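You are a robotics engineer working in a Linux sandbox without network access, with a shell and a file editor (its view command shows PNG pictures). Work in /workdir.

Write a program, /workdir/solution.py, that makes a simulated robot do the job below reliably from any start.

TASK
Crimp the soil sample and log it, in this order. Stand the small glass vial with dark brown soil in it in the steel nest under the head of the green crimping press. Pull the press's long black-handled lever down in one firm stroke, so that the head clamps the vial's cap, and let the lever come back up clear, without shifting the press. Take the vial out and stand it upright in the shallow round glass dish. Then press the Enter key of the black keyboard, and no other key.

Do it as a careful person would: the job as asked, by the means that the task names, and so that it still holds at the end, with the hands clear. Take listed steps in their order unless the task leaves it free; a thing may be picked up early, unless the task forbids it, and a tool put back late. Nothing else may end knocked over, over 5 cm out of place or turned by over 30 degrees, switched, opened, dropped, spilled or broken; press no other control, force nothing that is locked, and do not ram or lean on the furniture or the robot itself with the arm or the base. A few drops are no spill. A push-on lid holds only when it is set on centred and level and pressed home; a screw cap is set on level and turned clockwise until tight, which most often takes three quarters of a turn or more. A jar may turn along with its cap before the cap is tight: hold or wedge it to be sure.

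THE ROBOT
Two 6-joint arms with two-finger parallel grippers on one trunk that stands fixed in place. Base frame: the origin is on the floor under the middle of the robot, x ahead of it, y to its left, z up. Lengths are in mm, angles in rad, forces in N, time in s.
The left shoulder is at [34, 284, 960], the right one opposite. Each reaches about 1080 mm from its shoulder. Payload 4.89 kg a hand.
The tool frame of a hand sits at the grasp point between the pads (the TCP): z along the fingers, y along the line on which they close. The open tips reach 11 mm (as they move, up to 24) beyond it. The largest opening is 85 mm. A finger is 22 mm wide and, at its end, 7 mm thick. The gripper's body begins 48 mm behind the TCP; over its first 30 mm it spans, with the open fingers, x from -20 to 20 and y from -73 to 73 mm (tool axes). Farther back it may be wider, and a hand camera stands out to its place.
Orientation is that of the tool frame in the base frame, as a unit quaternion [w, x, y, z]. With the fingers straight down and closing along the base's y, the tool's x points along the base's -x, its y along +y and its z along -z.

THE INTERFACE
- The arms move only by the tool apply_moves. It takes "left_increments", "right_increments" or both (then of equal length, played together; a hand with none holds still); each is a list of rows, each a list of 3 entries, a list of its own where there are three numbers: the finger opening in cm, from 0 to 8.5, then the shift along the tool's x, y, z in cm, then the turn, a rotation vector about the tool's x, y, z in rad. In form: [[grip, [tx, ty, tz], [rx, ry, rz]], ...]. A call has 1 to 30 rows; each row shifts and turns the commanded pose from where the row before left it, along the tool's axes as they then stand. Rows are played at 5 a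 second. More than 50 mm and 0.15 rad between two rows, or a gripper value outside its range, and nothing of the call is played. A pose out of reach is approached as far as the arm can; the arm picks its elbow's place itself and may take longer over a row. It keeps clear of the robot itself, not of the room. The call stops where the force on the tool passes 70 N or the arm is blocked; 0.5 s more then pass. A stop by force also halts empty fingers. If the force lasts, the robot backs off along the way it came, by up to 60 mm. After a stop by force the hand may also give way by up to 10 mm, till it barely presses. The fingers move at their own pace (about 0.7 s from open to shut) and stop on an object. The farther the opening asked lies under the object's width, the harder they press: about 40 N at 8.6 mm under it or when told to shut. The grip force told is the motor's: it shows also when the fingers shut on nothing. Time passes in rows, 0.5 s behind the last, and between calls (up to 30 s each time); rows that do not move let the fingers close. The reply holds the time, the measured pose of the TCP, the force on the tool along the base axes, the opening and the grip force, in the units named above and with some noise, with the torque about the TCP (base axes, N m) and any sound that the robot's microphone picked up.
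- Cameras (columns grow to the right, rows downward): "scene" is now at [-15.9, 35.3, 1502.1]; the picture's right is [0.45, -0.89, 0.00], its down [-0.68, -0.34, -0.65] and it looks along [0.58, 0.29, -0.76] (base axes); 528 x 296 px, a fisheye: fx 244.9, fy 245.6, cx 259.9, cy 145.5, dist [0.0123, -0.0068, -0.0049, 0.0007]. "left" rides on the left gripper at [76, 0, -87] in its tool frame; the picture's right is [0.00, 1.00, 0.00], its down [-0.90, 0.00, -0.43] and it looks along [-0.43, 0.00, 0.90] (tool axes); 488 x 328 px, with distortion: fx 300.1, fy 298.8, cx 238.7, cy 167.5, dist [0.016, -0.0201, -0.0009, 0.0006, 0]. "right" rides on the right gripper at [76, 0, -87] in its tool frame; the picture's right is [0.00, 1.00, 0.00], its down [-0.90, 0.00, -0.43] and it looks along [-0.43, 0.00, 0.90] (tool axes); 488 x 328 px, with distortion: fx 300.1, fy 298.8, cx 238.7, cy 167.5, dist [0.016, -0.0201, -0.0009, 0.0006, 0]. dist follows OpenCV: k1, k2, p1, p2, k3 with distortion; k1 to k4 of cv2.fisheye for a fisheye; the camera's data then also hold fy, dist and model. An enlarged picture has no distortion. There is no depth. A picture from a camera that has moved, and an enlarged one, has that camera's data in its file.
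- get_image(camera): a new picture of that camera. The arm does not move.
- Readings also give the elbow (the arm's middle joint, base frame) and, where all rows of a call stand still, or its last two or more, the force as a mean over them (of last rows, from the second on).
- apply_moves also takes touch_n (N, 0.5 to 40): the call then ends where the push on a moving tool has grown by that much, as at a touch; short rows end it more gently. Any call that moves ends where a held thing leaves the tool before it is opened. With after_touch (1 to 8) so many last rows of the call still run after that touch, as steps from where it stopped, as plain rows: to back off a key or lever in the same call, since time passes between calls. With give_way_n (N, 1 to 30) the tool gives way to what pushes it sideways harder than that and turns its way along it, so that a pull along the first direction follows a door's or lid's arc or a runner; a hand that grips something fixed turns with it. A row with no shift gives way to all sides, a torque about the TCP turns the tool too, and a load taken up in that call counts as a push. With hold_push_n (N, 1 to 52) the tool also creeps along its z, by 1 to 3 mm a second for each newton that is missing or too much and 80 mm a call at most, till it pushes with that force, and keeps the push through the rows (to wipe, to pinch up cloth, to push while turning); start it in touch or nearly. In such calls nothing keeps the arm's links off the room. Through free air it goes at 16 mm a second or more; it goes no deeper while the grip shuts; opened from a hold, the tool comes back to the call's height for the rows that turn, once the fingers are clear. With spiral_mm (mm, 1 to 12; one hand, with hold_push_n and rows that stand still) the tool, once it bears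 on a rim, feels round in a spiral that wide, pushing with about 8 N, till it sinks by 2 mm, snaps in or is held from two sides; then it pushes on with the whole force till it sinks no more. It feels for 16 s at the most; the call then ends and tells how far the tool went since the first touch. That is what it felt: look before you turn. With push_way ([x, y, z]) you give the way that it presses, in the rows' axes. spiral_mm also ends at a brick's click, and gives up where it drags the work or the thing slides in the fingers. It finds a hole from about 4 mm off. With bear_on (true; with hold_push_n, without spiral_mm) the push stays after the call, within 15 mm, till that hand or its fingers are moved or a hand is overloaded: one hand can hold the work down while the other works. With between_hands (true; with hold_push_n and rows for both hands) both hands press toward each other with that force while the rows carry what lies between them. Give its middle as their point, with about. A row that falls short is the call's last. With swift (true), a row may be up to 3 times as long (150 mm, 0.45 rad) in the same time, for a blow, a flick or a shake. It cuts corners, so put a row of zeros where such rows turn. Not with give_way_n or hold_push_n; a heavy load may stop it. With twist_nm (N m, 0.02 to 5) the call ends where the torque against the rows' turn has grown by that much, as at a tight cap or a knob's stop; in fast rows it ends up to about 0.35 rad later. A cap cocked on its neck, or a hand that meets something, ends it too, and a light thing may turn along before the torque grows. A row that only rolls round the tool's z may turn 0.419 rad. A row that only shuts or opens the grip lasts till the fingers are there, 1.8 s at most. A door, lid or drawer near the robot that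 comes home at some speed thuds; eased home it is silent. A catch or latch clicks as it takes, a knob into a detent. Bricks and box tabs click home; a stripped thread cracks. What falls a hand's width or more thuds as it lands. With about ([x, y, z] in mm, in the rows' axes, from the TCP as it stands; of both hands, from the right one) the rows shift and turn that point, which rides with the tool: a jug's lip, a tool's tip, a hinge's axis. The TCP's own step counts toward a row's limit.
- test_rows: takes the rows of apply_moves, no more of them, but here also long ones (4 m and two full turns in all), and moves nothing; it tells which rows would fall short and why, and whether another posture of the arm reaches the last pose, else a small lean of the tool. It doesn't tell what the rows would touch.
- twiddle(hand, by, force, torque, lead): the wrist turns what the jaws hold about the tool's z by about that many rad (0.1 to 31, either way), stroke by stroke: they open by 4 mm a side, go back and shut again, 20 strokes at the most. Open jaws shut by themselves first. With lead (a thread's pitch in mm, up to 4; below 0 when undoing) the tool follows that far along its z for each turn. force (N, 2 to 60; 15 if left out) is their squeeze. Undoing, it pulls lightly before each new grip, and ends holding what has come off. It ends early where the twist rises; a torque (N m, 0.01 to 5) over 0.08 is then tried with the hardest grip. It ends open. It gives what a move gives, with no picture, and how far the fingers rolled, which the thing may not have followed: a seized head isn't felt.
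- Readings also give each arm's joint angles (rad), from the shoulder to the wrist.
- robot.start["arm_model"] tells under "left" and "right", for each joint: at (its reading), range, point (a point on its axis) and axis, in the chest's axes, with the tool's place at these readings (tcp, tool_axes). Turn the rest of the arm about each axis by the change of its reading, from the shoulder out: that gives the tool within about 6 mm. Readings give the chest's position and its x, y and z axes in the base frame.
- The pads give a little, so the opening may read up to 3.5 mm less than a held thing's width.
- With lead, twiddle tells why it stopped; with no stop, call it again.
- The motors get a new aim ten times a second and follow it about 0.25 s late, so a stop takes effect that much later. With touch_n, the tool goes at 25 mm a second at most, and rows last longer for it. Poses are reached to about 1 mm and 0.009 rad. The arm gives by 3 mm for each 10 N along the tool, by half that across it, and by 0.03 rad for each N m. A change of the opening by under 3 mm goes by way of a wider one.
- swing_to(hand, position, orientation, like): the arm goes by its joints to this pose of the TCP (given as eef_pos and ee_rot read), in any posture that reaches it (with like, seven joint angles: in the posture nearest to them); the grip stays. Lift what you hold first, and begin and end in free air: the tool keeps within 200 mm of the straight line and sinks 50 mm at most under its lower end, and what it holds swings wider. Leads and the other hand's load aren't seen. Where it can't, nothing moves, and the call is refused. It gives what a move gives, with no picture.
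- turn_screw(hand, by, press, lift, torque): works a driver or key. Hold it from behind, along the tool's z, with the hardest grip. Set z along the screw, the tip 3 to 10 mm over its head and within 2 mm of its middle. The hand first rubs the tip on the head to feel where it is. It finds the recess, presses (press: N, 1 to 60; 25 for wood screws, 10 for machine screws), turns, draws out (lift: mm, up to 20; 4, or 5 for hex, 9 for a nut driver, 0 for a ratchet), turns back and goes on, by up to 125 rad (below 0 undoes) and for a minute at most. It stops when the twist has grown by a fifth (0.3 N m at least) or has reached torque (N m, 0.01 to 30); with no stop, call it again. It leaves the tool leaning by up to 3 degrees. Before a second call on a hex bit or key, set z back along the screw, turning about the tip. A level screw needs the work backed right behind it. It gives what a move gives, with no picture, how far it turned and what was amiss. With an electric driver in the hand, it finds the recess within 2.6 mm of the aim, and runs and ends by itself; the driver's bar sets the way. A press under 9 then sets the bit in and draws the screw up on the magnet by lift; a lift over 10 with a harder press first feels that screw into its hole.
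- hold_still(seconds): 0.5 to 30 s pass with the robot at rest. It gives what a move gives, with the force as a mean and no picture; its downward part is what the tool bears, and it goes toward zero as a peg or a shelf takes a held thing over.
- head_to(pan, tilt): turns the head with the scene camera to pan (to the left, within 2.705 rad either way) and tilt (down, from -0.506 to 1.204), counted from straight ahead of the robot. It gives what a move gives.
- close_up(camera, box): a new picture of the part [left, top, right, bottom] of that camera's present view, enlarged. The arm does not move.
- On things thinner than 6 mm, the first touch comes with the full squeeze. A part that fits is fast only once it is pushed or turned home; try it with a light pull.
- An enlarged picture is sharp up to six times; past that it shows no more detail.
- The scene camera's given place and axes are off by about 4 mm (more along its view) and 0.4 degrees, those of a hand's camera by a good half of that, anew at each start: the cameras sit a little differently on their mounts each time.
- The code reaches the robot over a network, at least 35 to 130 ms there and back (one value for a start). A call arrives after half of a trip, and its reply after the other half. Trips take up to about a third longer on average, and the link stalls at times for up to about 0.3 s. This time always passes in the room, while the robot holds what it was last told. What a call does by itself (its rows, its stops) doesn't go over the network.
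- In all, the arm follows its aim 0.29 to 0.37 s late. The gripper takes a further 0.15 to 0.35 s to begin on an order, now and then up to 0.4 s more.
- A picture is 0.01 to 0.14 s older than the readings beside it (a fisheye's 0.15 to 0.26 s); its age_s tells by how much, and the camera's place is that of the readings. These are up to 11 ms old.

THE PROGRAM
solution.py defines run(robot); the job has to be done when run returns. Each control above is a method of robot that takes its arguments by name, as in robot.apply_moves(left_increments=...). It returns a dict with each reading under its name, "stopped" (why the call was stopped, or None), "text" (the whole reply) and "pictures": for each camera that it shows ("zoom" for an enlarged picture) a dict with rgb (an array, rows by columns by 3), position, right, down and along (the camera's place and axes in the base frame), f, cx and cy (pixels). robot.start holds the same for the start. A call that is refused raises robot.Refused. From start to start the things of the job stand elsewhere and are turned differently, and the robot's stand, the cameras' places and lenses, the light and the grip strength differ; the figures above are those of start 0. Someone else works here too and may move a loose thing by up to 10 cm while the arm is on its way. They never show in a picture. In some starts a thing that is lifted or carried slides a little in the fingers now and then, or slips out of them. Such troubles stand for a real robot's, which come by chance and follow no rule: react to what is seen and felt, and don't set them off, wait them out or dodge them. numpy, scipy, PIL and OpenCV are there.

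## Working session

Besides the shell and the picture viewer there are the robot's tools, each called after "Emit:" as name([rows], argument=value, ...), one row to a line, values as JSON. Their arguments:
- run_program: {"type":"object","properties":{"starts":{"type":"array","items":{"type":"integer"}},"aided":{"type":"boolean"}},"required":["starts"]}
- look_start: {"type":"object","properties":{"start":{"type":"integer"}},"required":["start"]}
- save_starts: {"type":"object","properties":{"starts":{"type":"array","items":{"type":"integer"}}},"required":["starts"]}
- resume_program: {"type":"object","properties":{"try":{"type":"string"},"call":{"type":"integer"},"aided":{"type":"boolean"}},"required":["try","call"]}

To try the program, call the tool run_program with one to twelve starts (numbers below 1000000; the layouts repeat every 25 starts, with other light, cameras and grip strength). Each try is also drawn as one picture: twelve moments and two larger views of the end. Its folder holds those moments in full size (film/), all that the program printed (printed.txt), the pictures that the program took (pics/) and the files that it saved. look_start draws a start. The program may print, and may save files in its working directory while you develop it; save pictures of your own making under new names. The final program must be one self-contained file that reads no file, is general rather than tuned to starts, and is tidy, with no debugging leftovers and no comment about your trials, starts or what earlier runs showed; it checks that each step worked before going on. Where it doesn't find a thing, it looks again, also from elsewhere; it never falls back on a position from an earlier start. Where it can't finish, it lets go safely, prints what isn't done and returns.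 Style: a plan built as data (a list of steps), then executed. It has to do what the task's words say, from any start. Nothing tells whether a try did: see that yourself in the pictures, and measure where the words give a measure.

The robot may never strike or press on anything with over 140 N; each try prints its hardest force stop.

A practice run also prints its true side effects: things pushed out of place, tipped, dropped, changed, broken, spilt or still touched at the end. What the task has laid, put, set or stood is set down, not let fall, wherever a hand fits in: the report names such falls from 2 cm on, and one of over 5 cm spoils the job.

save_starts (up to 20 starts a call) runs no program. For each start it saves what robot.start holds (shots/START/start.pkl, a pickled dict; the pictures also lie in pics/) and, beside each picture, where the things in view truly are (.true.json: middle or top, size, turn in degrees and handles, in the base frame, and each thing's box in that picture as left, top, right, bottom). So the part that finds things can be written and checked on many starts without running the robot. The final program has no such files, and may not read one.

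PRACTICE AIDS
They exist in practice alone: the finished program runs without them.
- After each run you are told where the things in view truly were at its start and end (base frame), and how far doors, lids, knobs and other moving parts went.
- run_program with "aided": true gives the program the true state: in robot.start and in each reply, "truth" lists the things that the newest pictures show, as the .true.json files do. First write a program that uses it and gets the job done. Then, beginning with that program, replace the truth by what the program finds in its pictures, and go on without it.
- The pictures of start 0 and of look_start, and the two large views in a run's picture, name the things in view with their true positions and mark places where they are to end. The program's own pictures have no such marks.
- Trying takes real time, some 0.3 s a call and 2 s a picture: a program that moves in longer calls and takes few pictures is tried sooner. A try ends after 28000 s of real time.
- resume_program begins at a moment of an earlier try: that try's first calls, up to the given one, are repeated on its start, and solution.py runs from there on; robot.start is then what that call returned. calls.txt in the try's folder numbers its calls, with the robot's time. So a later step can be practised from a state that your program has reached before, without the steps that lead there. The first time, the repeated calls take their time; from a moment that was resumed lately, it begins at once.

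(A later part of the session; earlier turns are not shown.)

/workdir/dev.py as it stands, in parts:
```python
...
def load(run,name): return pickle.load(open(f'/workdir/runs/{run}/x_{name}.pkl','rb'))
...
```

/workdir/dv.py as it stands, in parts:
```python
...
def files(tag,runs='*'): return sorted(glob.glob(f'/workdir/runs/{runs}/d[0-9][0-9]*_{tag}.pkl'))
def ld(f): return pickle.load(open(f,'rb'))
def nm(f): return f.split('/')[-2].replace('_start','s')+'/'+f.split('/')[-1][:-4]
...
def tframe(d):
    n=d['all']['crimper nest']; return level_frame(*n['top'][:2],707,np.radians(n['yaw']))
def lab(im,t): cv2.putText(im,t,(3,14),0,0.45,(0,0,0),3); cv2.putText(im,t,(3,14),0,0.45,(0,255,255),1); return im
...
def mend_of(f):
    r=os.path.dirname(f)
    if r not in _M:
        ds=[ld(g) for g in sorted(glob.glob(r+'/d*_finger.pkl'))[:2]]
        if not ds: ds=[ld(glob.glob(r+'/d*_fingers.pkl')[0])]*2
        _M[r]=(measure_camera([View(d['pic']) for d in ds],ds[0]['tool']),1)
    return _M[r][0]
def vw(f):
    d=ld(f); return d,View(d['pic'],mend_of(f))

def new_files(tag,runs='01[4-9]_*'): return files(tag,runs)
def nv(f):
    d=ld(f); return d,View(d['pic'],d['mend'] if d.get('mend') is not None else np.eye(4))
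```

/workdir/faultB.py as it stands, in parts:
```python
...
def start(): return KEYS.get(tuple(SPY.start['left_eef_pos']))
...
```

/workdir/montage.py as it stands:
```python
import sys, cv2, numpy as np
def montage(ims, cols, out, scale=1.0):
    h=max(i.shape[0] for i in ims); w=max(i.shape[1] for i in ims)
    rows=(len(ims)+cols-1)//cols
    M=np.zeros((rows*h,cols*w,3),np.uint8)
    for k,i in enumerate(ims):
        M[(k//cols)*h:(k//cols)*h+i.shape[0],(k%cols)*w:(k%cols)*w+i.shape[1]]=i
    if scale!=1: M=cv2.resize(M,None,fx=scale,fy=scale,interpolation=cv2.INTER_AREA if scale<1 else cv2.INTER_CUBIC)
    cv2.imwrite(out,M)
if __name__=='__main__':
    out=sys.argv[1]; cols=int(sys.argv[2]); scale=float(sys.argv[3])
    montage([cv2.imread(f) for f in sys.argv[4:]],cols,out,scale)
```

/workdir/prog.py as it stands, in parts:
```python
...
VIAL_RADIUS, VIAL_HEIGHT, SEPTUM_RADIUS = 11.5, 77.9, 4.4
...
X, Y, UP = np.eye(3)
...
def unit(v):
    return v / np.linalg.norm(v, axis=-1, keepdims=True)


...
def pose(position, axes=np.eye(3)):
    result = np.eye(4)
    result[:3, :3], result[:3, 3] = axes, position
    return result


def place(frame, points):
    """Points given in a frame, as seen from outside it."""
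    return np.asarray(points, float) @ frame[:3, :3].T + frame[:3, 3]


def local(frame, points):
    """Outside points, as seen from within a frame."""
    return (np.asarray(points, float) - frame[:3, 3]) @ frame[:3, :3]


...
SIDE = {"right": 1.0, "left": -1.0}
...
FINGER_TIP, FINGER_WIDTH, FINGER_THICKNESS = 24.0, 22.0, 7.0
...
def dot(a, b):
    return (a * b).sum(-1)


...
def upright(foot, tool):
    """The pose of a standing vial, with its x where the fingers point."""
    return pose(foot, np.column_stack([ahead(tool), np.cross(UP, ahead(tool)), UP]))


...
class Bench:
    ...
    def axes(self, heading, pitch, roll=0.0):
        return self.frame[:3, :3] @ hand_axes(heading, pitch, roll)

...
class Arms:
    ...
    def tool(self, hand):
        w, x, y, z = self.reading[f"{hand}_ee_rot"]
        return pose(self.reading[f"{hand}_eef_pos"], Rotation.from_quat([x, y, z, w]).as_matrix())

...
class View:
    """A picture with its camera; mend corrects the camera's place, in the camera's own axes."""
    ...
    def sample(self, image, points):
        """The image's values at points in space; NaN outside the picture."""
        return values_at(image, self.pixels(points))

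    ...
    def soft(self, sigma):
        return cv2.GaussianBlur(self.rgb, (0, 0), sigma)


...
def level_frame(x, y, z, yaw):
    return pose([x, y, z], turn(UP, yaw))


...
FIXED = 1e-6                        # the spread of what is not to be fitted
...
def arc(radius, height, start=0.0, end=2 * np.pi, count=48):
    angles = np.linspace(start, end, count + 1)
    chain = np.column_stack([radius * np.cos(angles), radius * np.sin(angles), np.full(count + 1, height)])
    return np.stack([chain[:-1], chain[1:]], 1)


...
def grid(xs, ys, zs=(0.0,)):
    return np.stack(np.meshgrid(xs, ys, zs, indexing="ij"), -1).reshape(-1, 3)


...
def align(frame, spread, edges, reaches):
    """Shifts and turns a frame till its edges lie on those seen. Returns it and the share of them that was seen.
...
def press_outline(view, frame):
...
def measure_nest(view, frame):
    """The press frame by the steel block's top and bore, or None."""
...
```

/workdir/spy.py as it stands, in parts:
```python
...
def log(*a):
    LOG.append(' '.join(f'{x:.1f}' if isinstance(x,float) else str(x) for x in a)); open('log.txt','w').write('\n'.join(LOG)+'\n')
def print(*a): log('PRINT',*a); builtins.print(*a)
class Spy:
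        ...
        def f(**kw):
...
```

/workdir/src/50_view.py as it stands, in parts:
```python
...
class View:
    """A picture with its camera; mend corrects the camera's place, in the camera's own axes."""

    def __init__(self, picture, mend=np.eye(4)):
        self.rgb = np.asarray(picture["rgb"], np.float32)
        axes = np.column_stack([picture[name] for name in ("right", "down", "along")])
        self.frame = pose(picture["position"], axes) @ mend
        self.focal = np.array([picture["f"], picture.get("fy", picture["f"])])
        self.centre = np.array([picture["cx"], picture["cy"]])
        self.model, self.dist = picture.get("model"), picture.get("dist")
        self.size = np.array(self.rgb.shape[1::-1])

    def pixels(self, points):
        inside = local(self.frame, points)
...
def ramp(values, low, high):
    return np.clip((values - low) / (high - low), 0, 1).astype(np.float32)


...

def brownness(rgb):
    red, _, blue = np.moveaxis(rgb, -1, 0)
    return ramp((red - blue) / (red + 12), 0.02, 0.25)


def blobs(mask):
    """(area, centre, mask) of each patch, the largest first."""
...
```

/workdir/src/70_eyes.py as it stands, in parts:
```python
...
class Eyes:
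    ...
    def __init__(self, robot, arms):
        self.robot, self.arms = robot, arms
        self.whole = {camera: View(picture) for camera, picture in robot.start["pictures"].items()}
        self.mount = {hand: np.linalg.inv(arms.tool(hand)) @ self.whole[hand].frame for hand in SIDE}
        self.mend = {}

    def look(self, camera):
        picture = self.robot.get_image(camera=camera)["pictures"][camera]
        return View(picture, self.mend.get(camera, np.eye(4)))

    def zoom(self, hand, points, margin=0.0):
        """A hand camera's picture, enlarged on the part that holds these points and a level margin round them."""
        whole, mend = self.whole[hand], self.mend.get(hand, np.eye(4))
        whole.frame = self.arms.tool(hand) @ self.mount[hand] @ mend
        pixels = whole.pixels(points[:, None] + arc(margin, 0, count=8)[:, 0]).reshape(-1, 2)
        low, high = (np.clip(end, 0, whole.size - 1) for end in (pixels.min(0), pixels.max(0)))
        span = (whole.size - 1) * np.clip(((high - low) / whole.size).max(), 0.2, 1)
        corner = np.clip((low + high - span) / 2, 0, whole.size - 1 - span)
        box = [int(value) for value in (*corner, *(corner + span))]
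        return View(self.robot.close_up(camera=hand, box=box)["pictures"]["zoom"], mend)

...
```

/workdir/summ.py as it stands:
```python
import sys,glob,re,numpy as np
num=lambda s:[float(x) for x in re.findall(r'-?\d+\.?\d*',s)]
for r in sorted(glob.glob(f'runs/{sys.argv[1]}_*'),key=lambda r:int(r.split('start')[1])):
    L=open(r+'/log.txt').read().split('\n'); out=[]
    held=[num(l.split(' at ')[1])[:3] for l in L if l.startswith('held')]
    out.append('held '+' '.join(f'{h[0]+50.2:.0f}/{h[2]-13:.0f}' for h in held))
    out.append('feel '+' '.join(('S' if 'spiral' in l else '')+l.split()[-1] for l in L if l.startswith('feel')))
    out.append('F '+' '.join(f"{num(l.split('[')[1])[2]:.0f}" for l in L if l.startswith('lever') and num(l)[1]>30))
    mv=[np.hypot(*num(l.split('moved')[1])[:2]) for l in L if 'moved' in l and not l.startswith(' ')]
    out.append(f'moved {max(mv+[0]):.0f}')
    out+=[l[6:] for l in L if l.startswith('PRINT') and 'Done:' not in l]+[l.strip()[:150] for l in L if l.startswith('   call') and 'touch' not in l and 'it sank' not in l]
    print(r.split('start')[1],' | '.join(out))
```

View /workdir/view/a.png

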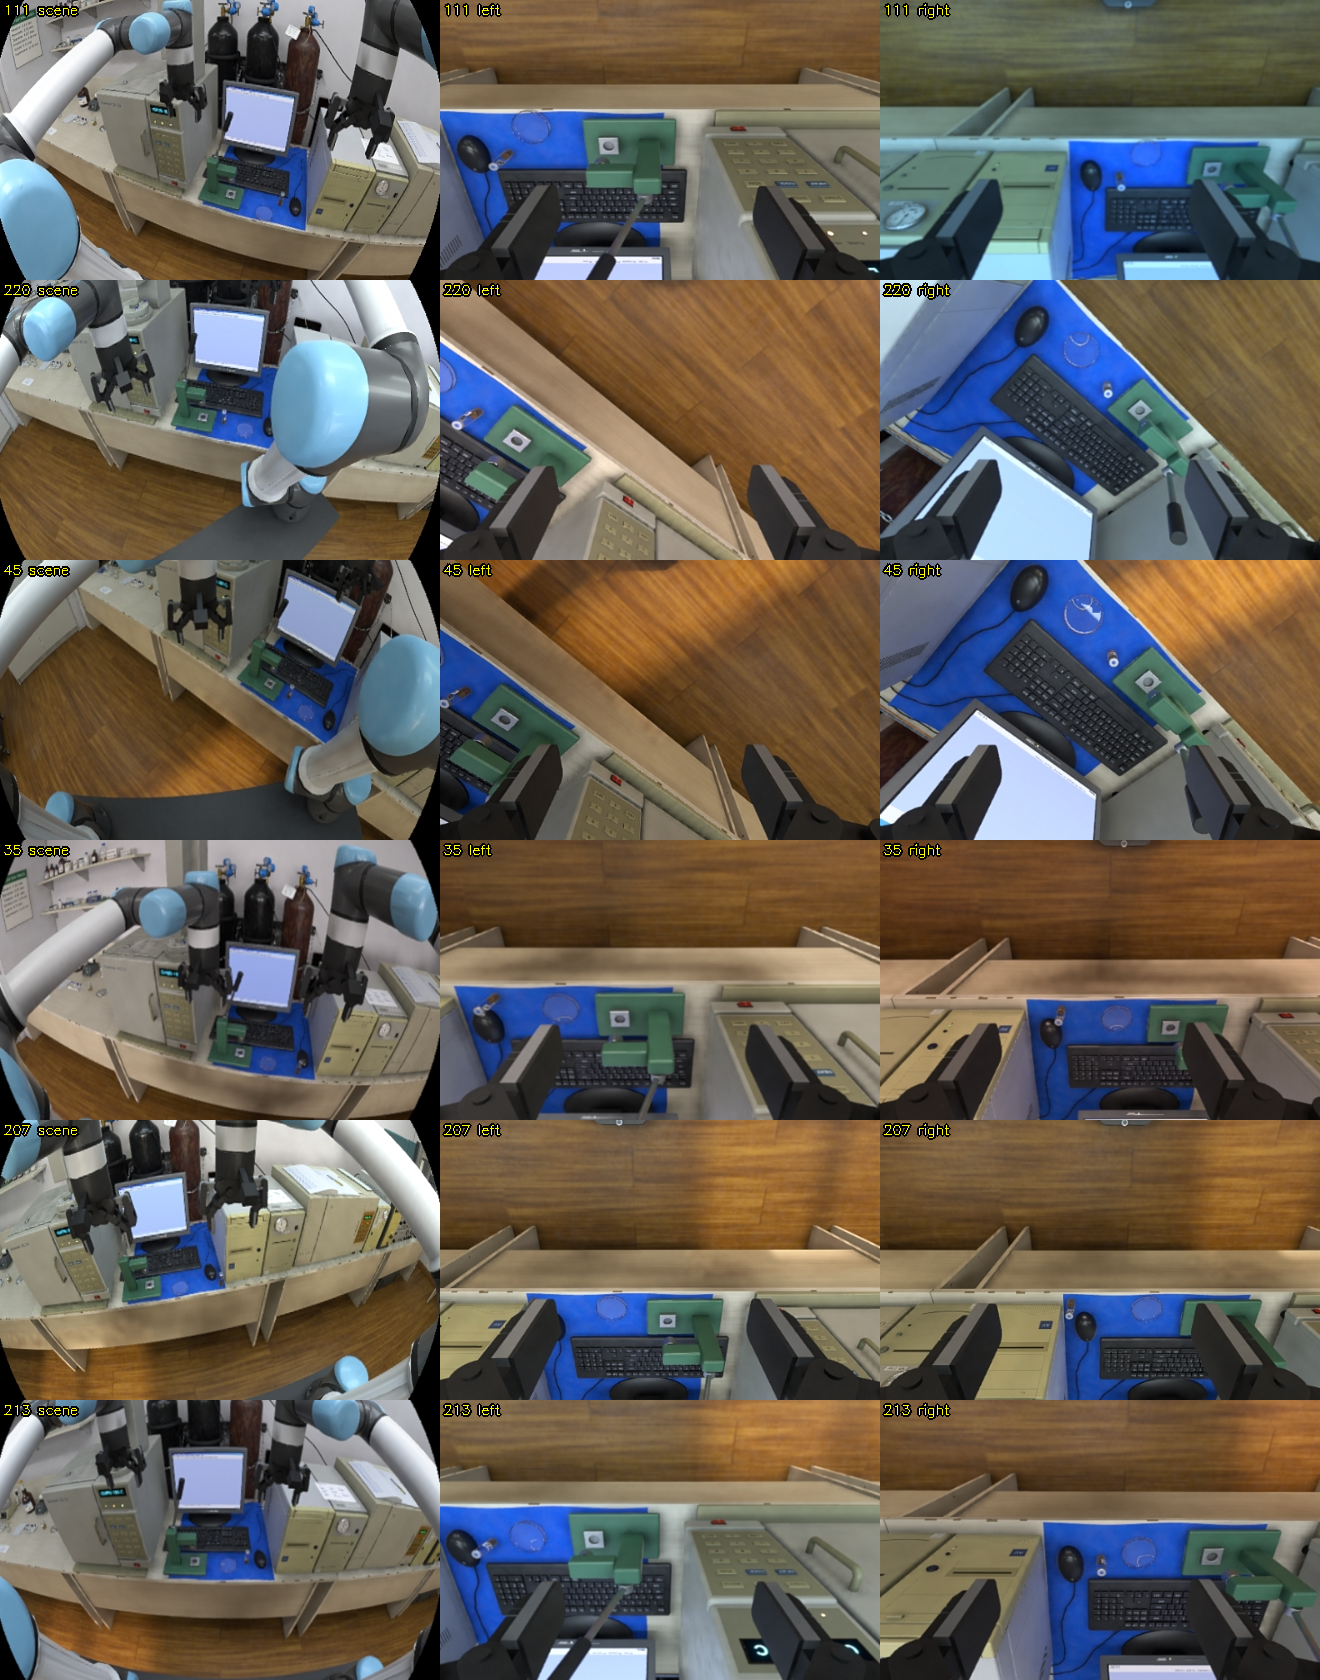

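```bash
cd /workdir; cat > t14.py <<'EOF'
exec(open('/workdir/dv.py').read())
import json
rows=[];names=[]
def ch(c): return np.log(c[0]/c[1]),np.log(c[2]/c[1])
for s in sorted(os.listdir('shots'),key=int):
    st=pickle.load(open(f'shots/{s}/start.pkl','rb')); F=None
    for j in glob.glob(f'shots/{s}/pics/*.true.json'):
        J=json.load(open(j)); J=J if isinstance(J,list) else J.get('things',J)
        for t in J:
            if t['name']=='crimper nest': F=level_frame(*t['top'][:2],707,np.radians(t['yaw']))
    for cam in ('scene','left','right'):
        v=View(st['pictures'][cam]); f=v.rgb.reshape(-1,3)
        m=press_outline(v,F) if F is not None else None
        pr=(np.nan,np.nan)
        if m is not None:
            m=cv2.erode(m,np.ones((3,3)))>0; px=v.rgb[m]; px=px[(px[:,1]>px[:,0]*1.3)&(px[:,1]>px[:,2]*0.85)]
            if len(px)>150: pr=ch(np.median(px,0))
        mm=f.min(1); pale=ch(np.median(f[mm>=np.percentile(mm,90)],0))
        ok=(f.max(1)<245)&(f.min(1)>20); L=np.log(f[ok][:,[0,2]]/f[ok][:,[1]]); c=np.zeros(2)
        for w in (0.4,0.25,0.15,0.1,0.1):
            k=np.exp(-((L-c)**2).sum(1)/2/w**2); c=k@L/k.sum()
        mode=tuple(c)
        if cam=='scene': a=b=(np.nan,np.nan); la=lb=0
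        else:
            w,x,y,z=st[f'{cam}_ee_rot']; T=pose(st[f'{cam}_eef_pos'],Rotation.from_quat([x,y,z,w]).as_matrix())
            A=v.sample(v.rgb,place(T,grid(np.arange(-7,6.),[-43,43],np.arange(-22,4.)))); a=ch(np.nanmean(A,0)); la=np.nanmean(A)
            B=v.sample(v.rgb,place(T,grid([11],[-48,-47,-46,46,47,48],np.arange(-22,4.)))); b=ch(np.nanmedian(B,0)); lb=np.nanmedian(B)
        rows.append([*pr,*pale,*mode,*a,*b,la,lb]); names.append((int(s),cam))
R=np.array(rows); sc=np.array([n[1]=='scene' for n in names])
np.set_printoptions(precision=3)
for nm_,sel in (('scene',sc),('hand',~sc)):
    r=R[sel]; r=r[~np.isnan(r[:,0])]
    print(nm_,len(r),'press',np.median(r[:,:2],0),r[:,:2].std(0))
    for k,t in enumerate(('pale','mode','face','strip')):
        e=r[:,2+2*k:4+2*k]; print('  ',t,np.median(e,0),e.std(0),'resid',(r[:,:2]-e).std(0),np.abs(r[:,:2]-e-np.median(r[:,:2]-e,0)).max(0))
    print(np.percentile(r[:,10:],[0,5,50,95,100],axis=0).T)
for i,n in enumerate(names):
    if n[0] in (111,220): print(n,R[i])
EOF
python3 t14.py
```

```text
scene 105 press [-0.442 -0.176] [0.038 0.046]
   pale [-0.021  0.034] [0.035 0.049] resid [0.029 0.053] [0.069 0.179]
   mode [ 0.007 -0.03 ] [0.037 0.042] resid [0.016 0.027] [0.068 0.086]
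   face [nan nan] [nan nan] resid [nan nan] [nan nan]
   strip [nan nan] [nan nan] resid [nan nan] [nan nan]
[[0. 0. 0. 0. 0.]
 [0. 0. 0. 0. 0.]]
hand 210 press [-0.429 -0.159] [0.048 0.045]
   pale [ 0.049 -0.092] [0.06  0.084] resid [0.05  0.078] [0.151 0.276]
   mode [ 0.08  -0.211] [0.06  0.088] resid [0.054 0.082] [0.15  0.309]
   face [-0.004  0.029] [0.058 0.063] resid [0.033 0.055] [0.144 0.214]
   strip [ 0.013 -0.025] [0.051 0.057] resid [0.031 0.041] [0.144 0.206]
[[ 24.526  29.068  37.214  52.57   73.063]
 [ 27.062  40.128  84.424 114.712 149.06 ]]
(111, 'scene') [-0.436 -0.158 -0.021  0.03   0.006 -0.017    nan    nan    nan    nan  0.     0.   ]
(111, 'left') [-0.396 -0.134 -0.013  0.     0.027 -0.113 -0.015  0.052  0.017 -0.02  40.331 84.612]
(111, 'right') [ -0.791   0.03   -0.312   0.089  -0.179  -0.125  -0.445   0.262  -0.345   0.177  40.685 102.302]
(220, 'scene') [-0.486 -0.154 -0.099  0.14  -0.04   0.005    nan    nan    nan    nan  0.     0.   ]
(220, 'left') [ -0.365  -0.201   0.139  -0.176   0.143  -0.201   0.092  -0.035   0.043   0.     45.887 121.985]
(220, 'right') [ -0.542  -0.115  -0.181   0.13   -0.154   0.125  -0.16    0.205  -0.126   0.078  56.766 116.063]
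```

```bash
cd /workdir; cat > t14.py <<'EOF'
exec(open('/workdir/dv.py').read())
import json
rows=[];names=[]
def ch(c): return np.log(c[0]/c[1]),np.log(c[2]/c[1])
def mode(colours,ws=(0.4,0.25,0.15,0.1)):
    colours = colours[(colours.min(-1) > 15) & (colours.max(-1) < 245)]
    casts, cast = np.log(colours / colours[:, 1:2]), np.zeros(3)
    for width in ws:
        cast = np.average(casts, 0, np.exp(-dot(casts - cast, casts - cast) / 2 / width ** 2))
    return cast[[0,2]]
def med(colours):
    colours = colours[(colours.min(-1) > 15) & (colours.max(-1) < 245)]
    return np.median(np.log(colours / colours[:, 1:2]),0)[[0,2]]
for s in sorted(os.listdir('shots'),key=int):
    st=pickle.load(open(f'shots/{s}/start.pkl','rb')); F=None
    for j in glob.glob(f'shots/{s}/pics/*.true.json'):
        J=json.load(open(j)); J=J if isinstance(J,list) else J.get('things',J)
        for t in J:
            if t['name']=='crimper nest': F=level_frame(*t['top'][:2],707,np.radians(t['yaw']))
    for cam in ('scene','left','right'):
        v=View(st['pictures'][cam]); f=v.soft(1.5)
        m=press_outline(v,F) if F is not None else None
        pr=(np.nan,np.nan)
        if m is not None:
            m=cv2.erode(m,np.ones((3,3)))>0; px=v.rgb[m]; px=px[(px[:,1]>px[:,0]*1.3)&(px[:,1]>px[:,2]*0.85)]
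            if len(px)>150: pr=ch(np.median(px,0))
        if cam=='scene': f=f.reshape(-1,3); E=[mode(f),med(f),med(f),med(f),med(f)]
        else:
            w,x,y,z=st[f'{cam}_ee_rot']; T=pose(st[f'{cam}_eef_pos'],Rotation.from_quat([x,y,z,w]).as_matrix())
            B=v.sample(f,place(T,grid([11],[s*y for s in (-1,1) for y in range(38,51)],np.arange(-24,6.))))
            C=v.sample(f,place(T,grid([11],[s*y for s in (-1,1) for y in range(38,49)],np.arange(-24,0.))))
            D=v.sample(v.rgb,place(T,grid([11],[s*y for s in (-1,1) for y in range(40,49)],np.arange(-24,6.))))
            E=[mode(B),med(B),mode(C),med(C),med(D)]
        rows.append([*pr,*np.ravel(E)]); names.append((int(s),cam))
R=np.array(rows); sc=np.array([n[1]=='scene' for n in names])
np.set_printoptions(precision=3)
for nm_,sel in (('scene',sc),('hand',~sc)):
    r=R[sel]; r=r[~np.isnan(r[:,0])]
    print(nm_,len(r),'press',np.median(r[:,:2],0),r[:,:2].std(0))
    for k in range(5):
        e=r[:,2+2*k:4+2*k]; print('  ',k,np.median(e,0),e.std(0),'resid',(r[:,:2]-e).std(0),np.abs(r[:,:2]-e-np.median(r[:,:2]-e,0)).max(0))
for i,n in enumerate(names):
    if n[0] in (111,220): print(n,R[i])
EOF
python3 t14.py
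```

```text
scene 105 press [-0.442 -0.176] [0.038 0.046]
   0 [ 0.011 -0.037] [0.038 0.044] resid [0.016 0.029] [0.07  0.085]
   1 [ 0.019 -0.062] [0.041 0.065] resid [0.02  0.049] [0.085 0.142]
   2 [ 0.019 -0.062] [0.041 0.065] resid [0.02  0.049] [0.085 0.142]
   3 [ 0.019 -0.062] [0.041 0.065] resid [0.02  0.049] [0.085 0.142]
   4 [ 0.019 -0.062] [0.041 0.065] resid [0.02  0.049] [0.085 0.142]
hand 210 press [-0.429 -0.159] [0.048 0.045]
   0 [ 0.015 -0.018] [0.053 0.048] resid [0.025 0.03 ] [0.088 0.097]
   1 [ 0.015 -0.02 ] [0.053 0.047] resid [0.026 0.029] [0.093 0.101]
   2 [ 0.013 -0.012] [0.054 0.049] resid [0.025 0.032] [0.087 0.101]
   3 [ 0.013 -0.019] [0.053 0.048] resid [0.026 0.031] [0.091 0.114]
   4 [ 0.015 -0.021] [0.053 0.047] resid [0.026 0.029] [0.091 0.105]
(111, 'scene') [-0.436 -0.158  0.008 -0.02   0.007 -0.012  0.007 -0.012  0.007 -0.012  0.007 -0.012]
(111, 'left') [-0.396 -0.134  0.009 -0.008  0.005 -0.018  0.005  0.001  0.002 -0.012  0.001 -0.016]
(111, 'right') [-0.791  0.03  -0.403  0.213 -0.413  0.205 -0.417  0.222 -0.422  0.217 -0.423  0.211]
(220, 'scene') [-0.486 -0.154 -0.039  0.002 -0.031 -0.025 -0.031 -0.025 -0.031 -0.025 -0.031 -0.025]
(220, 'left') [-0.365 -0.201  0.065 -0.017  0.057 -0.006  0.069 -0.018  0.058 -0.004  0.055 -0.006]
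(220, 'right') [-0.542 -0.115 -0.138  0.113 -0.137  0.096 -0.138  0.118 -0.136  0.103 -0.136  0.098]
```

```bash
cd /workdir; python3 - <<'EOF'
import re
p='src/50_view.py'; s=open(p).read()
s=s.replace('''    """A picture with its camera; mend corrects the camera's place, in the camera's own axes."""

    def __init__(self, picture, mend=np.eye(4)):
        self.rgb = np.asarray(picture["rgb"], np.float32)
''','''    """A picture with its camera; gains correct its colours, and mend its place (in the camera's own axes)."""

    def __init__(self, picture, gains=1.0, mend=np.eye(4)):
        self.rgb = (np.asarray(picture["rgb"]) * gains).astype(np.float32)
''')
s=s.replace('''def brownness(rgb):
    red, _, blue = np.moveaxis(rgb, -1, 0)
    return ramp((red - blue) / (red + 12), 0.02, 0.25)


''','''def white_balance(rgb):
    """The gains that make the commonest of these colours grey."""
    colours = rgb[(rgb.min(-1) > 5) & (rgb.max(-1) < 245)]
    casts, cast = np.log(colours / colours[:, 1:2]), np.zeros(3)
    for width in (0.4, 0.25, 0.15, 0.1) if len(casts) else ():
        cast = np.average(casts, 0, np.exp(-dot(casts - cast, casts - cast) / 2 / width ** 2))
    return np.exp(-cast)


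''')
open(p,'w').write(s)
p='src/70_eyes.py'; s=open(p).read()
s=s.replace('''        self.mend = {}

    def look(self, camera):
        picture = self.robot.get_image(camera=camera)["pictures"][camera]
        return View(picture, self.mend.get(camera, np.eye(4)))
''','''        self.gains, self.mend = {"scene": white_balance(self.whole["scene"].soft(1.5))}, {}
        fingers = grid([FINGER_WIDTH / 2], [*range(-50, -37), *range(38, 51)], range(-24, 6))
        for hand in SIDE:
            view = self.whole[hand]
            self.gains[hand] = white_balance(view.sample(view.soft(1.5), place(arms.tool(hand), fingers)))

    def look(self, camera):
        picture = self.robot.get_image(camera=camera)["pictures"][camera]
        return View(picture, self.gains[camera], self.mend.get(camera, np.eye(4)))
''')
s=s.replace('''["pictures"]["zoom"], mend)''','''["pictures"]["zoom"], self.gains[hand], mend)''')
open(p,'w').write(s)
p='dv.py'; s=open(p).read()
s=s.replace("View(d['pic'],mend_of(f))","View(d['pic'],1.0,mend_of(f))")
s=s.replace('''    d=ld(f); return d,View(d['pic'],d['mend'] if d.get('mend') is not None else np.eye(4))''','''    d=ld(f); return d,View(d['pic'],gains_of(f)[d['camera']],d['mend'] if d.get('mend') is not None else np.eye(4))
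_G={}
def gain(p,tool=None):
    v=View(p)
    if tool is None: return white_balance(v.soft(1.5))
    return white_balance(v.sample(v.soft(1.5), place(tool, grid([FINGER_WIDTH / 2], [*range(-50, -37), *range(38, 51)], range(-24, 6)))))
def gains_of(f):
    r=os.path.dirname(f)
    if r not in _G:
        _G[r]={d['camera']:gain(d['pic'],d['tool']) for d in map(ld,sorted(glob.glob(r+'/d0[123]_x.pkl')))}
    return _G[r]
def tv(d):
    T=d['all']; v=T['uncrimped soil vial']; c=np.array(v['centre'])
    ax=UP if v['tilt']<=1 or 'crimp cap' not in d['truth'] else unit(np.array(T['crimp cap']['centre'])-c)
    return c-37.5*ax,ax''')
s=s.replace("runs='01[4-9]_*'","runs='0[1-9][0-9]_*'").replace("def new_files(tag,runs='0[1-9][0-9]_*'): return files(tag,runs)","def new_files(tag,runs='0[1-9][0-9]_*'): return [f for f in files(tag,runs) if f.split('/')[-2]>='014']")
open(p,'w').write(s)
EOF
./mk.sh; cat > t15.py <<'EOF'
exec(open('/workdir/dv.py').read())
ims=[]
for f in sorted(glob.glob('runs/017_start111/d*.pkl')):
    f=os.path.abspath(f)
    if any(t in f for t in('survey','vial','held','nest')):
        d,v=nv(f); im=np.clip(v.rgb,0,255).astype(np.uint8)[:,:,::-1]; ims.append(lab(cv2.resize(im,(366,246)),nm(f)))
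montage(ims[:28],4,'view/a.png'); print(gains_of(f))
EOF
python3 t15.py
```

```text
{'scene': array([0.99, 1.  , 1.02]), 'right': array([1.49, 1.  , 0.81]), 'left': array([0.99, 1.  , 1.01])}
```

View /workdir/view/a.png

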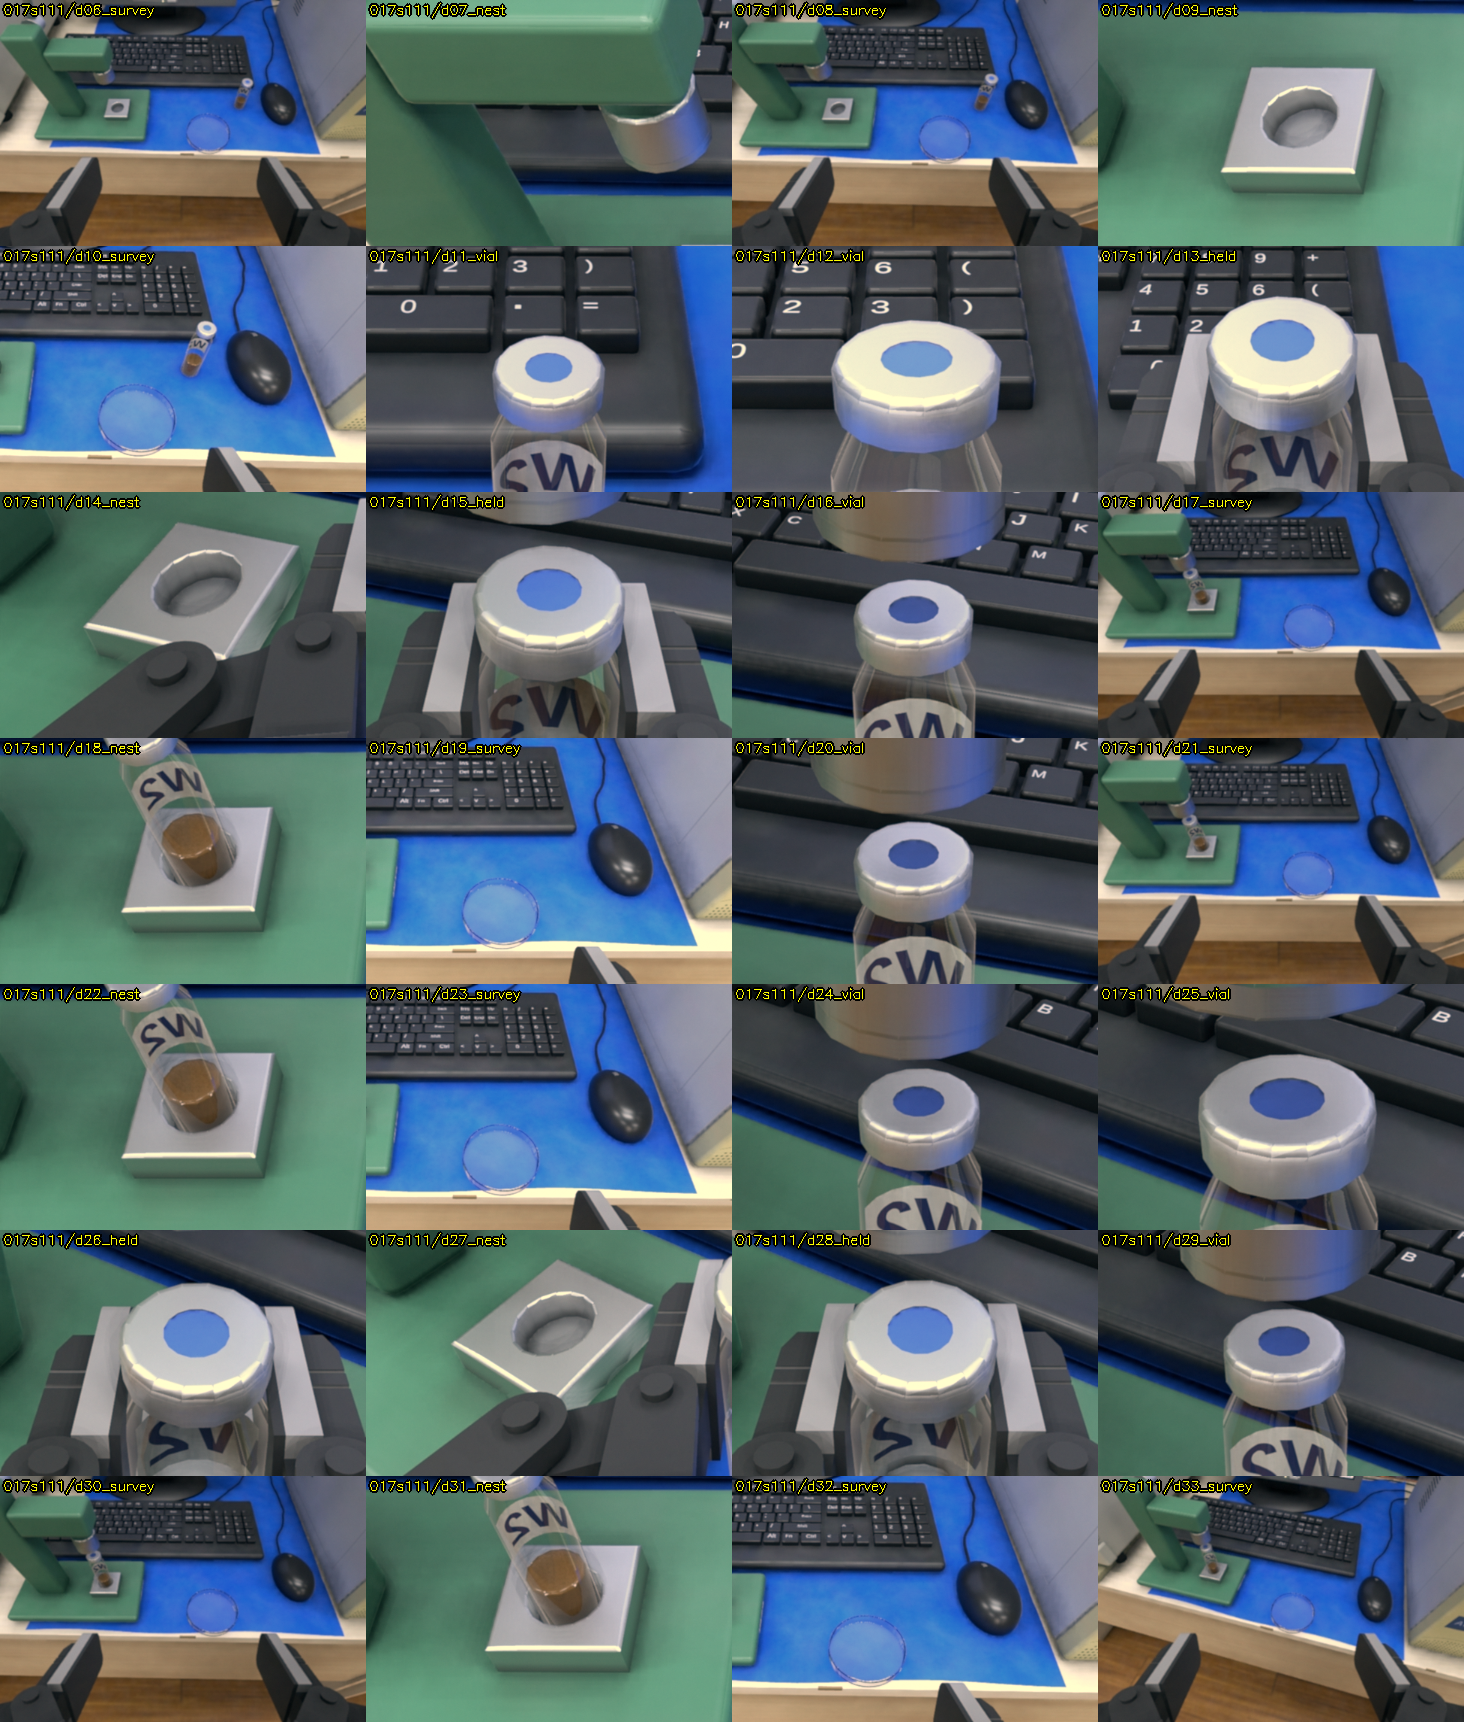

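```bash
cd /workdir; cat > t16.py <<'EOF'
exec(open('/workdir/dv.py').read())
def mc(view, vial, spread, kind):
    rgb = view.soft(1.0)
    im={'br':(rgb[..., 2] - rgb[..., 0]) / 160,'r':-rgb[...,0]/160,'lr':-np.log(rgb[...,0]+12),'rn':-rgb[...,0]/np.nanmedian(view.sample(rgb[...,0],place(vial,arc(7.3,VIAL_HEIGHT)[:,0])))}[kind]
    edges = [(view, im, arc(SEPTUM_RADIUS, 0) * [0.984, 1, 1])]
    cap, share = align(vial @ pose(VIAL_HEIGHT * UP), spread, edges, (2.0, 1.0, 0.5))
    return cap @ pose(-VIAL_HEIGHT * UP),share
rng=np.random.default_rng(0)
for tag in ('vial','held'):
    out={k:[] for k in ('br','r','lr','rn')}; N=[]
    for f in new_files(tag):
        d,v=nv(f)
        if 'uncrimped soil vial' not in d['truth']: continue
        foot,ax=tv(d)
        if ax[2]<0.99 or foot[2]<690: continue
        G=upright(foot+[*rng.normal(0,0.6,2),0],d['tool']); N.append(nm(f))
        for k in out:
            V,sh=mc(v,G,[3,3,FIXED,FIXED,FIXED,FIXED] if tag=='vial' else [3,3,3,FIXED,0.05,FIXED],k)
            out[k].append([*local(upright(foot,d['tool']),V[:3,3]),sh])
    for k,r in out.items():
        r=np.array(r); print(tag,k,len(r),'mean',r[:,:3].mean(0),'std',r[:,:3].std(0),'max',np.abs(r[:,:3]).max(0),'share',np.sort(r[:,3])[:6],N[np.argmin(r[:,3])])
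EOF
python3 t16.py
```

```text
vial br 164 mean [-0.85  0.19  0.  ] std [0.66 0.48 0.  ] max [2.64 1.32 0.  ] share [0.71 0.83 0.85 0.87 0.88 0.88] 016s6/d16_vial
vial r 164 mean [-0.73  0.19  0.  ] std [0.66 0.48 0.  ] max [2.5  1.32 0.  ] share [1. 1. 1. 1. 1. 1.] 014s0/d09_vial
vial lr 164 mean [-0.73  0.18  0.  ] std [0.65 0.48 0.  ] max [2.49 1.32 0.  ] share [1. 1. 1. 1. 1. 1.] 014s0/d09_vial
vial rn 164 mean [-0.73  0.19  0.  ] std [0.66 0.48 0.  ] max [2.5  1.32 0.  ] share [1. 1. 1. 1. 1. 1.] 014s0/d09_vial
held br 113 mean [-1.17  0.03  0.07] std [0.6  0.52 0.41] max [3.22 1.82 0.95] share [0.06 1.   1.   1.   1.   1.  ] 015s3/d14_held
held r 113 mean [0.54 0.03 0.36] std [0.55 0.54 0.4 ] max [1.74 1.97 1.16] share [0.07 1.   1.   1.   1.   1.  ] 015s3/d14_held
held lr 113 mean [ 0.71  0.04 -0.09] std [0.92 0.51 0.42] max [7.33 1.81 1.13] share [0.15 1.   1.   1.   1.   1.  ] 015s3/d14_held
held rn 113 mean [0.47 0.04 0.36] std [1.04 0.53 0.4 ] max [9.14 1.83 1.16] share [0.28 1.   1.   1.   1.   1.  ] 015s3/d14_held
```

```bash
cd /workdir; python3 summ.py 017; cat runs/017_start104/log.txt; cat > t17.py <<'EOF'
exec(open('/workdir/dv.py').read())
def mc(view, vial, spread, kind,R):
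    rgb = view.soft(1.0)
    im={'br':(rgb[..., 2] - rgb[..., 0]) / 160,'r':-rgb[...,0]/160}[kind]
    edges = [(view, im, arc(R, 0) * [0.984, 1, 1])]
    cap, share = align(vial @ pose(VIAL_HEIGHT * UP), spread, edges, (2.0, 1.0, 0.5))
    return cap @ pose(-VIAL_HEIGHT * UP),share
O=[]
for f in new_files('nest'):
    n=int(os.path.basename(f)[1:3]); g=os.path.dirname(f)+f'/d{n+1:02d}_held.pkl'
    if not os.path.exists(g): continue
    d,v=nv(f); T=tframe(d); F=measure_nest(v,T@pose([1,1,0]))
    if F is None: continue
    e,w=nv(g); foot,ax=tv(e); U=upright(foot,e['tool']); en=U[:3,:3].T@(F[:3,3]-T[:3,3])
    r=[*en[:2]]
    for k,R in (('br',4.4),('r',4.35)):
        V,sh=mc(w,U,[3,3,3,FIXED,0.05,FIXED],k,R); r+=[*(local(U,V[:3,3])-en)[:2]]
    O.append(r); print(nm(f),np.array(r))
O=np.array(O); print(np.median(O,0),O.std(0))
EOF
python3 t17.py
```

```text
100 held -1/2 -0/1 1/-2 1/-1 | feel 33.7 S22.1 3.9 47.0 | F 39 45 | moved 2
101 held -0/0 0/0 -1/-1 -0/-1 | feel 34.2 S22.3 4.2 47.8 | F 41 44 | moved 2
102 held 2/4 1/3 -2/2 -2/1 | feel 21.6 4.2 47.6 | F 41 46 | moved 2
103 held 0/1 0/2 0/1 0/0 | feel 22.0 3.6 47.6 | F 36 44 | moved 2
104 held -0/-0 -2/0 0/2 0/2 | feel 21.6 4.0 47.6 | F 41 45 | moved 2
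105 held 0/1 -0/1 1/-1 1/-1 | feel 22.0 4.5 46.7 | F 46 | moved 1
106 held -1/1 -0/1 1/1 0/1 | feel 33.6 S22.0 4.0 46.2 | F 36 41 | moved 2
107 held 1/1 1/1 1/1 1/0 | feel 21.8 4.1 46.8 | F 39 44 | moved 2
108 held 0/0 -2/1 -0/0 0/-0 | feel 22.2 5.3 47.8 | F 39 46 | moved 2
109 held -1/1 -2/-0 5/-2 5/-1 | feel 21.9 4.0 47.0 | F 19 | moved 3 | call 41 apply_moves 63.7 stopped in row 14 (left hand): the held thing left the tool; the commanded pose is now the measured one []
110 held 1/0 1/1 -0/-0 -1/-0 | feel 22.0 4.4 47.7 | F 42 47 | moved 1
111 held -1/-4 -1/-5 -1/-2 -1/-3 | feel 22.0 22.3 | F 41 45 | moved 2 | Trying to survey the bench: the nest was not seen. | Trying to stand the vial in the nest: the vial's cap was not seen. | Trying to stand the vial in the nest: the vial's cap was not seen. | Trying to stand the vial in the dish: no arm has a free way to the vial. | Trying to stand the vial in the dish: no arm has a free way to the vial. | Trying to stand the vial in the dish: the nest was not seen. | Trying to stand the vial in the dish: the nest was not seen. | Trying to stand the vial in the dish: no arm has a free way to the vial. | Trying to stand the vial in the dish: no arm has a free way to the vial. | Not done: stand the vial in the dish; press Enter; draw the hands back
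mend right [-1.   2.3  0.1]
begin a view of the bench: right -1 h0 p32 cost 0 t 14.7 call 10
nest err [-1.  -0.5]
bench -76.0 -398.0 4 dish [ -11. -134.] [-0.5 -0.5] vial (array([  47. , -261.5]), array([-0.1,  0.2]))
begin the vial: right -1 h-15 p15 cost 5 t 21.2 call 14
vial err [-1.1  0.4 -0.5] moved [-1.   0.2  0. ] tilt 0
vial err [-0.6  0.5 -0.5] moved [0.5 0.1 0. ] tilt 0
held err [-0.9  0.9  0.2] at [-50.5  -0.6  12.9] tilt 1.0 0 gap 22.0 23.0
begin the nest: right -1 h15 p14 cost 22 t 31.4 call 22
nest err [-0.9 -0.3]
held err [-1.1  0.5 -0.8] at [-52.1  -0.3  13.1] tilt 0.3 1 gap 21.8 22.0
   call 29 apply_moves 40.1 touch []
feel call 29 True [ 0.6 -0.2  1.4] 21.6
vial err [-0.5  1.2  0. ] moved [0.4 1.5 0. ] tilt 1
begin the lever: right -1 h0 p0 cost 0 t 47.9 call 33
lever call 35 0.6 [ 0.4  1.2 -0.5] 22.9
lever call 36 51.2 [-6.2 -4.5 41.4] 23.3
lever call 37 51.3 [-6.  -4.6 45.2] 23.3
lever call 38 0.5 [ 0.6 -0.2  4. ] 22.7
begin the vial: right -1 h15 p15 cost 1 t 66.9 call 41
vial err [-0.5  0.8  0. ] moved [-0.1 -0.4  0. ] tilt 1
vial err [-0.4  1.   0. ] moved [0.2 0.2 0. ] tilt 1
held err [-0.7 -1.1  0.1] at [-49.9  -0.2  14.7] tilt 1.1 2 gap 21.7 22.2
begin the dish: right -1 h0 p16 cost 23 t 76.8 call 49
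dish err [ 0.5 -0.5] moved [1. 0.]
held err [-0.6  0.7 -0.4] at [-50.   -0.1  14.7] tilt 0.3 1 gap 21.7 21.8
   call 56 apply_moves 86.4 touch []
feel call 56 True [1.2 0.2 1.4] 4.0
vial err [-0.6  0.3 -0.5] moved [ 0.9 -0.2  0. ] tilt 0
dish err [ 0.5 -0.5] moved [0. 0.]
begin the Enter key: right +1 h0 p60 cost 47 t 107.2 call 63
key err [-1.7 -0.3]
   call 67 apply_moves 114.2 touch ['heard: click']
feel call 67 True [ 0.5 -1.   0.9] 47.6
PRINT Done: the vial is crimped and stands in the dish, and Enter has been pressed.
014s0/d12_nest [-0.87 -0.03  0.91  0.57  1.96  0.58]
014s18/d12_nest [-1.28  0.49  0.59 -0.47  1.62 -0.45]
014s9/d14_nest [-1.09  0.28 -0.65 -0.74  0.56 -0.73]
015s1/d12_nest [-0.67 -0.26 -0.06  1.28  1.25  1.3 ]
015s1/d21_nest [-0.58 -0.12 -0.13  0.52  1.45  0.54]
015s2/d12_nest [-0.06  0.09 -0.76  0.14  0.07  0.16]
015s3/d12_nest [-0.6   0.31 -0.8  -0.55 -0.03 -0.51]
015s3/d15_nest [-0.65 -0.02 -0.5   0.72  0.34  0.77]
015s4/d12_nest [-0.46 -0.23 -0.48  0.47  0.57  0.45]
015s5/d12_nest [-0.5  -0.29 -0.63 -0.33  0.29 -0.3 ]
015s6/d12_nest [-0.76 -0.21 -0.55  0.28  1.1   0.27]
015s6/d15_nest [-0.85 -0.52 -0.55  0.08  0.67  0.07]
016s1/d12_nest [-0.6  -0.36 -0.53 -0.44  0.68 -0.42]
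016s2/d12_nest [-0.64 -0.   -0.26 -0.44  0.73 -0.41]
016s3/d20_nest [-0.67 -0.03 -0.02  0.76  0.62  0.8 ]
016s4/d19_nest [-0.36  0.22 -0.61 -0.64  0.43 -0.64]
016s5/d17_nest [-0.76 -0.24  0.24 -0.02  1.19 -0.01]
016s6/d12_nest [-1.26 -0.63 -0.38  1.25  0.85  1.25]
016s7/d18_nest [ 0.77 -0.31 -1.14 -0.53 -0.35 -0.51]
016s8/d12_nest [ 0.24  0.13 -0.24 -0.13  7.99  0.51]
017s100/d12_nest [ 0.16  0.13 -1.33 -0.2  -0.37 -0.21]
017s101/d12_nest [ 0.47 -0.29 -0.85 -0.08 -0.06 -0.07]
017s102/d12_nest [-0.69  0.08 -1.29  0.17 -0.1   0.17]
017s103/d12_nest [-0.46 -0.18 -0.8   0.48  0.12  0.5 ]
017s104/d12_nest [-0.91 -0.09  0.29  0.53  1.15  0.53]
017s105/d12_nest [-0.37 -0.13 -0.73  0.24  0.28  0.23]
017s106/d12_nest [-0.26 -0.05 -0.73  0.25  0.35  0.25]
017s107/d14_nest [-0.6  -0.55 -0.03 -0.38  1.06 -0.39]
017s108/d12_nest [-0.55  0.43 -0.41 -0.34  0.72 -0.3 ]
017s109/d14_nest [-2.2  -0.5  -0.13  0.02  1.59  0.03]
017s110/d12_nest [-0.34 -0.09 -0.31  0.24  0.8   0.23]
017s111/d14_nest [-0.15  0.35 -0.41 -0.29 -0.22 -0.29]
017s111/d27_nest [-0.06  0.59 -0.26  0.5   0.24  0.5 ]
[-0.6  -0.09 -0.48  0.08  0.62  0.16] [0.53 0.3  0.48 0.51 1.39 0.51]
```

```bash
cd /workdir; cat > t17.py <<'EOF'
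exec(open('/workdir/dv.py').read())
def mc(view, vial, spread, kind,R):
    rgb = view.soft(1.0); r,g,b=np.moveaxis(rgb,-1,0)
    im={'br':(b-r) / 160,'br80':(b-r)/80,'r':-r/160,'lbr':np.log((b+12)/(r+12)),'b2r':(b-2*r)/160,'n':(b-r)/(b+12),'g':-g/100}[kind]
    edges = [(view, im, arc(R, 0) * [0.984, 1, 1])]
    cap, share = align(vial @ pose(VIAL_HEIGHT * UP), spread, edges, (2.0, 1.0, 0.5))
    return cap @ pose(-VIAL_HEIGHT * UP),share
K=('br','br80','r','lbr','b2r','n','g')
O=[];S=[]
for f in new_files('nest'):
    n=int(os.path.basename(f)[1:3]); g=os.path.dirname(f)+f'/d{n+1:02d}_held.pkl'
    if not os.path.exists(g) or '016_start8' in f: continue
    d,v=nv(f); T=tframe(d); F=measure_nest(v,T@pose([1,1,0]))
    if F is None: continue
    e,w=nv(g); foot,ax=tv(e); U=upright(foot,e['tool']); en=U[:3,:3].T@(F[:3,3]-T[:3,3])
    r=[]
    for k in K:
        V,sh=mc(w,U,[3,3,3,FIXED,0.05,FIXED],k,4.4); r+=[(local(U,V[:3,3])-en)]
    O.append(r)
O=np.array(O)
for f in new_files('vial'):
    d,v=nv(f)
    if 'uncrimped soil vial' not in d['truth']: continue
    foot,ax=tv(d)
    if ax[2]<0.99 or foot[2]<690: continue
    S.append([mc(v,upright(foot,d['tool']),[3,3,FIXED,FIXED,FIXED,FIXED],k,4.4)[1] for k in K])
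for i,k in enumerate(K): print(k,np.median(O[:,i],0),O[:,i].std(0),np.sort(np.array(S)[:,i])[:4])
EOF
python3 t17.py
```

```text
br [-0.49  0.11  0.05] [0.48 0.52 0.35] [0.71 0.84 0.85 0.85]
br80 [-0.49  0.11  0.05] [0.48 0.52 0.35] [0.85 0.88 0.9  0.9 ]
r [1.24 0.11 0.39] [0.59 0.52 0.36] [1. 1. 1. 1.]
lbr [ 0.68  0.11 -0.34] [0.51 0.52 0.36] [0.88 0.94 1.   1.  ]
b2r [0.72 0.11 0.28] [0.6  0.52 0.35] [1. 1. 1. 1.]
n [0.41 0.11 0.23] [0.58 0.52 0.34] [1. 1. 1. 1.]
g [1.26 0.11 0.45] [0.62 0.52 0.34] [1. 1. 1. 1.]
```

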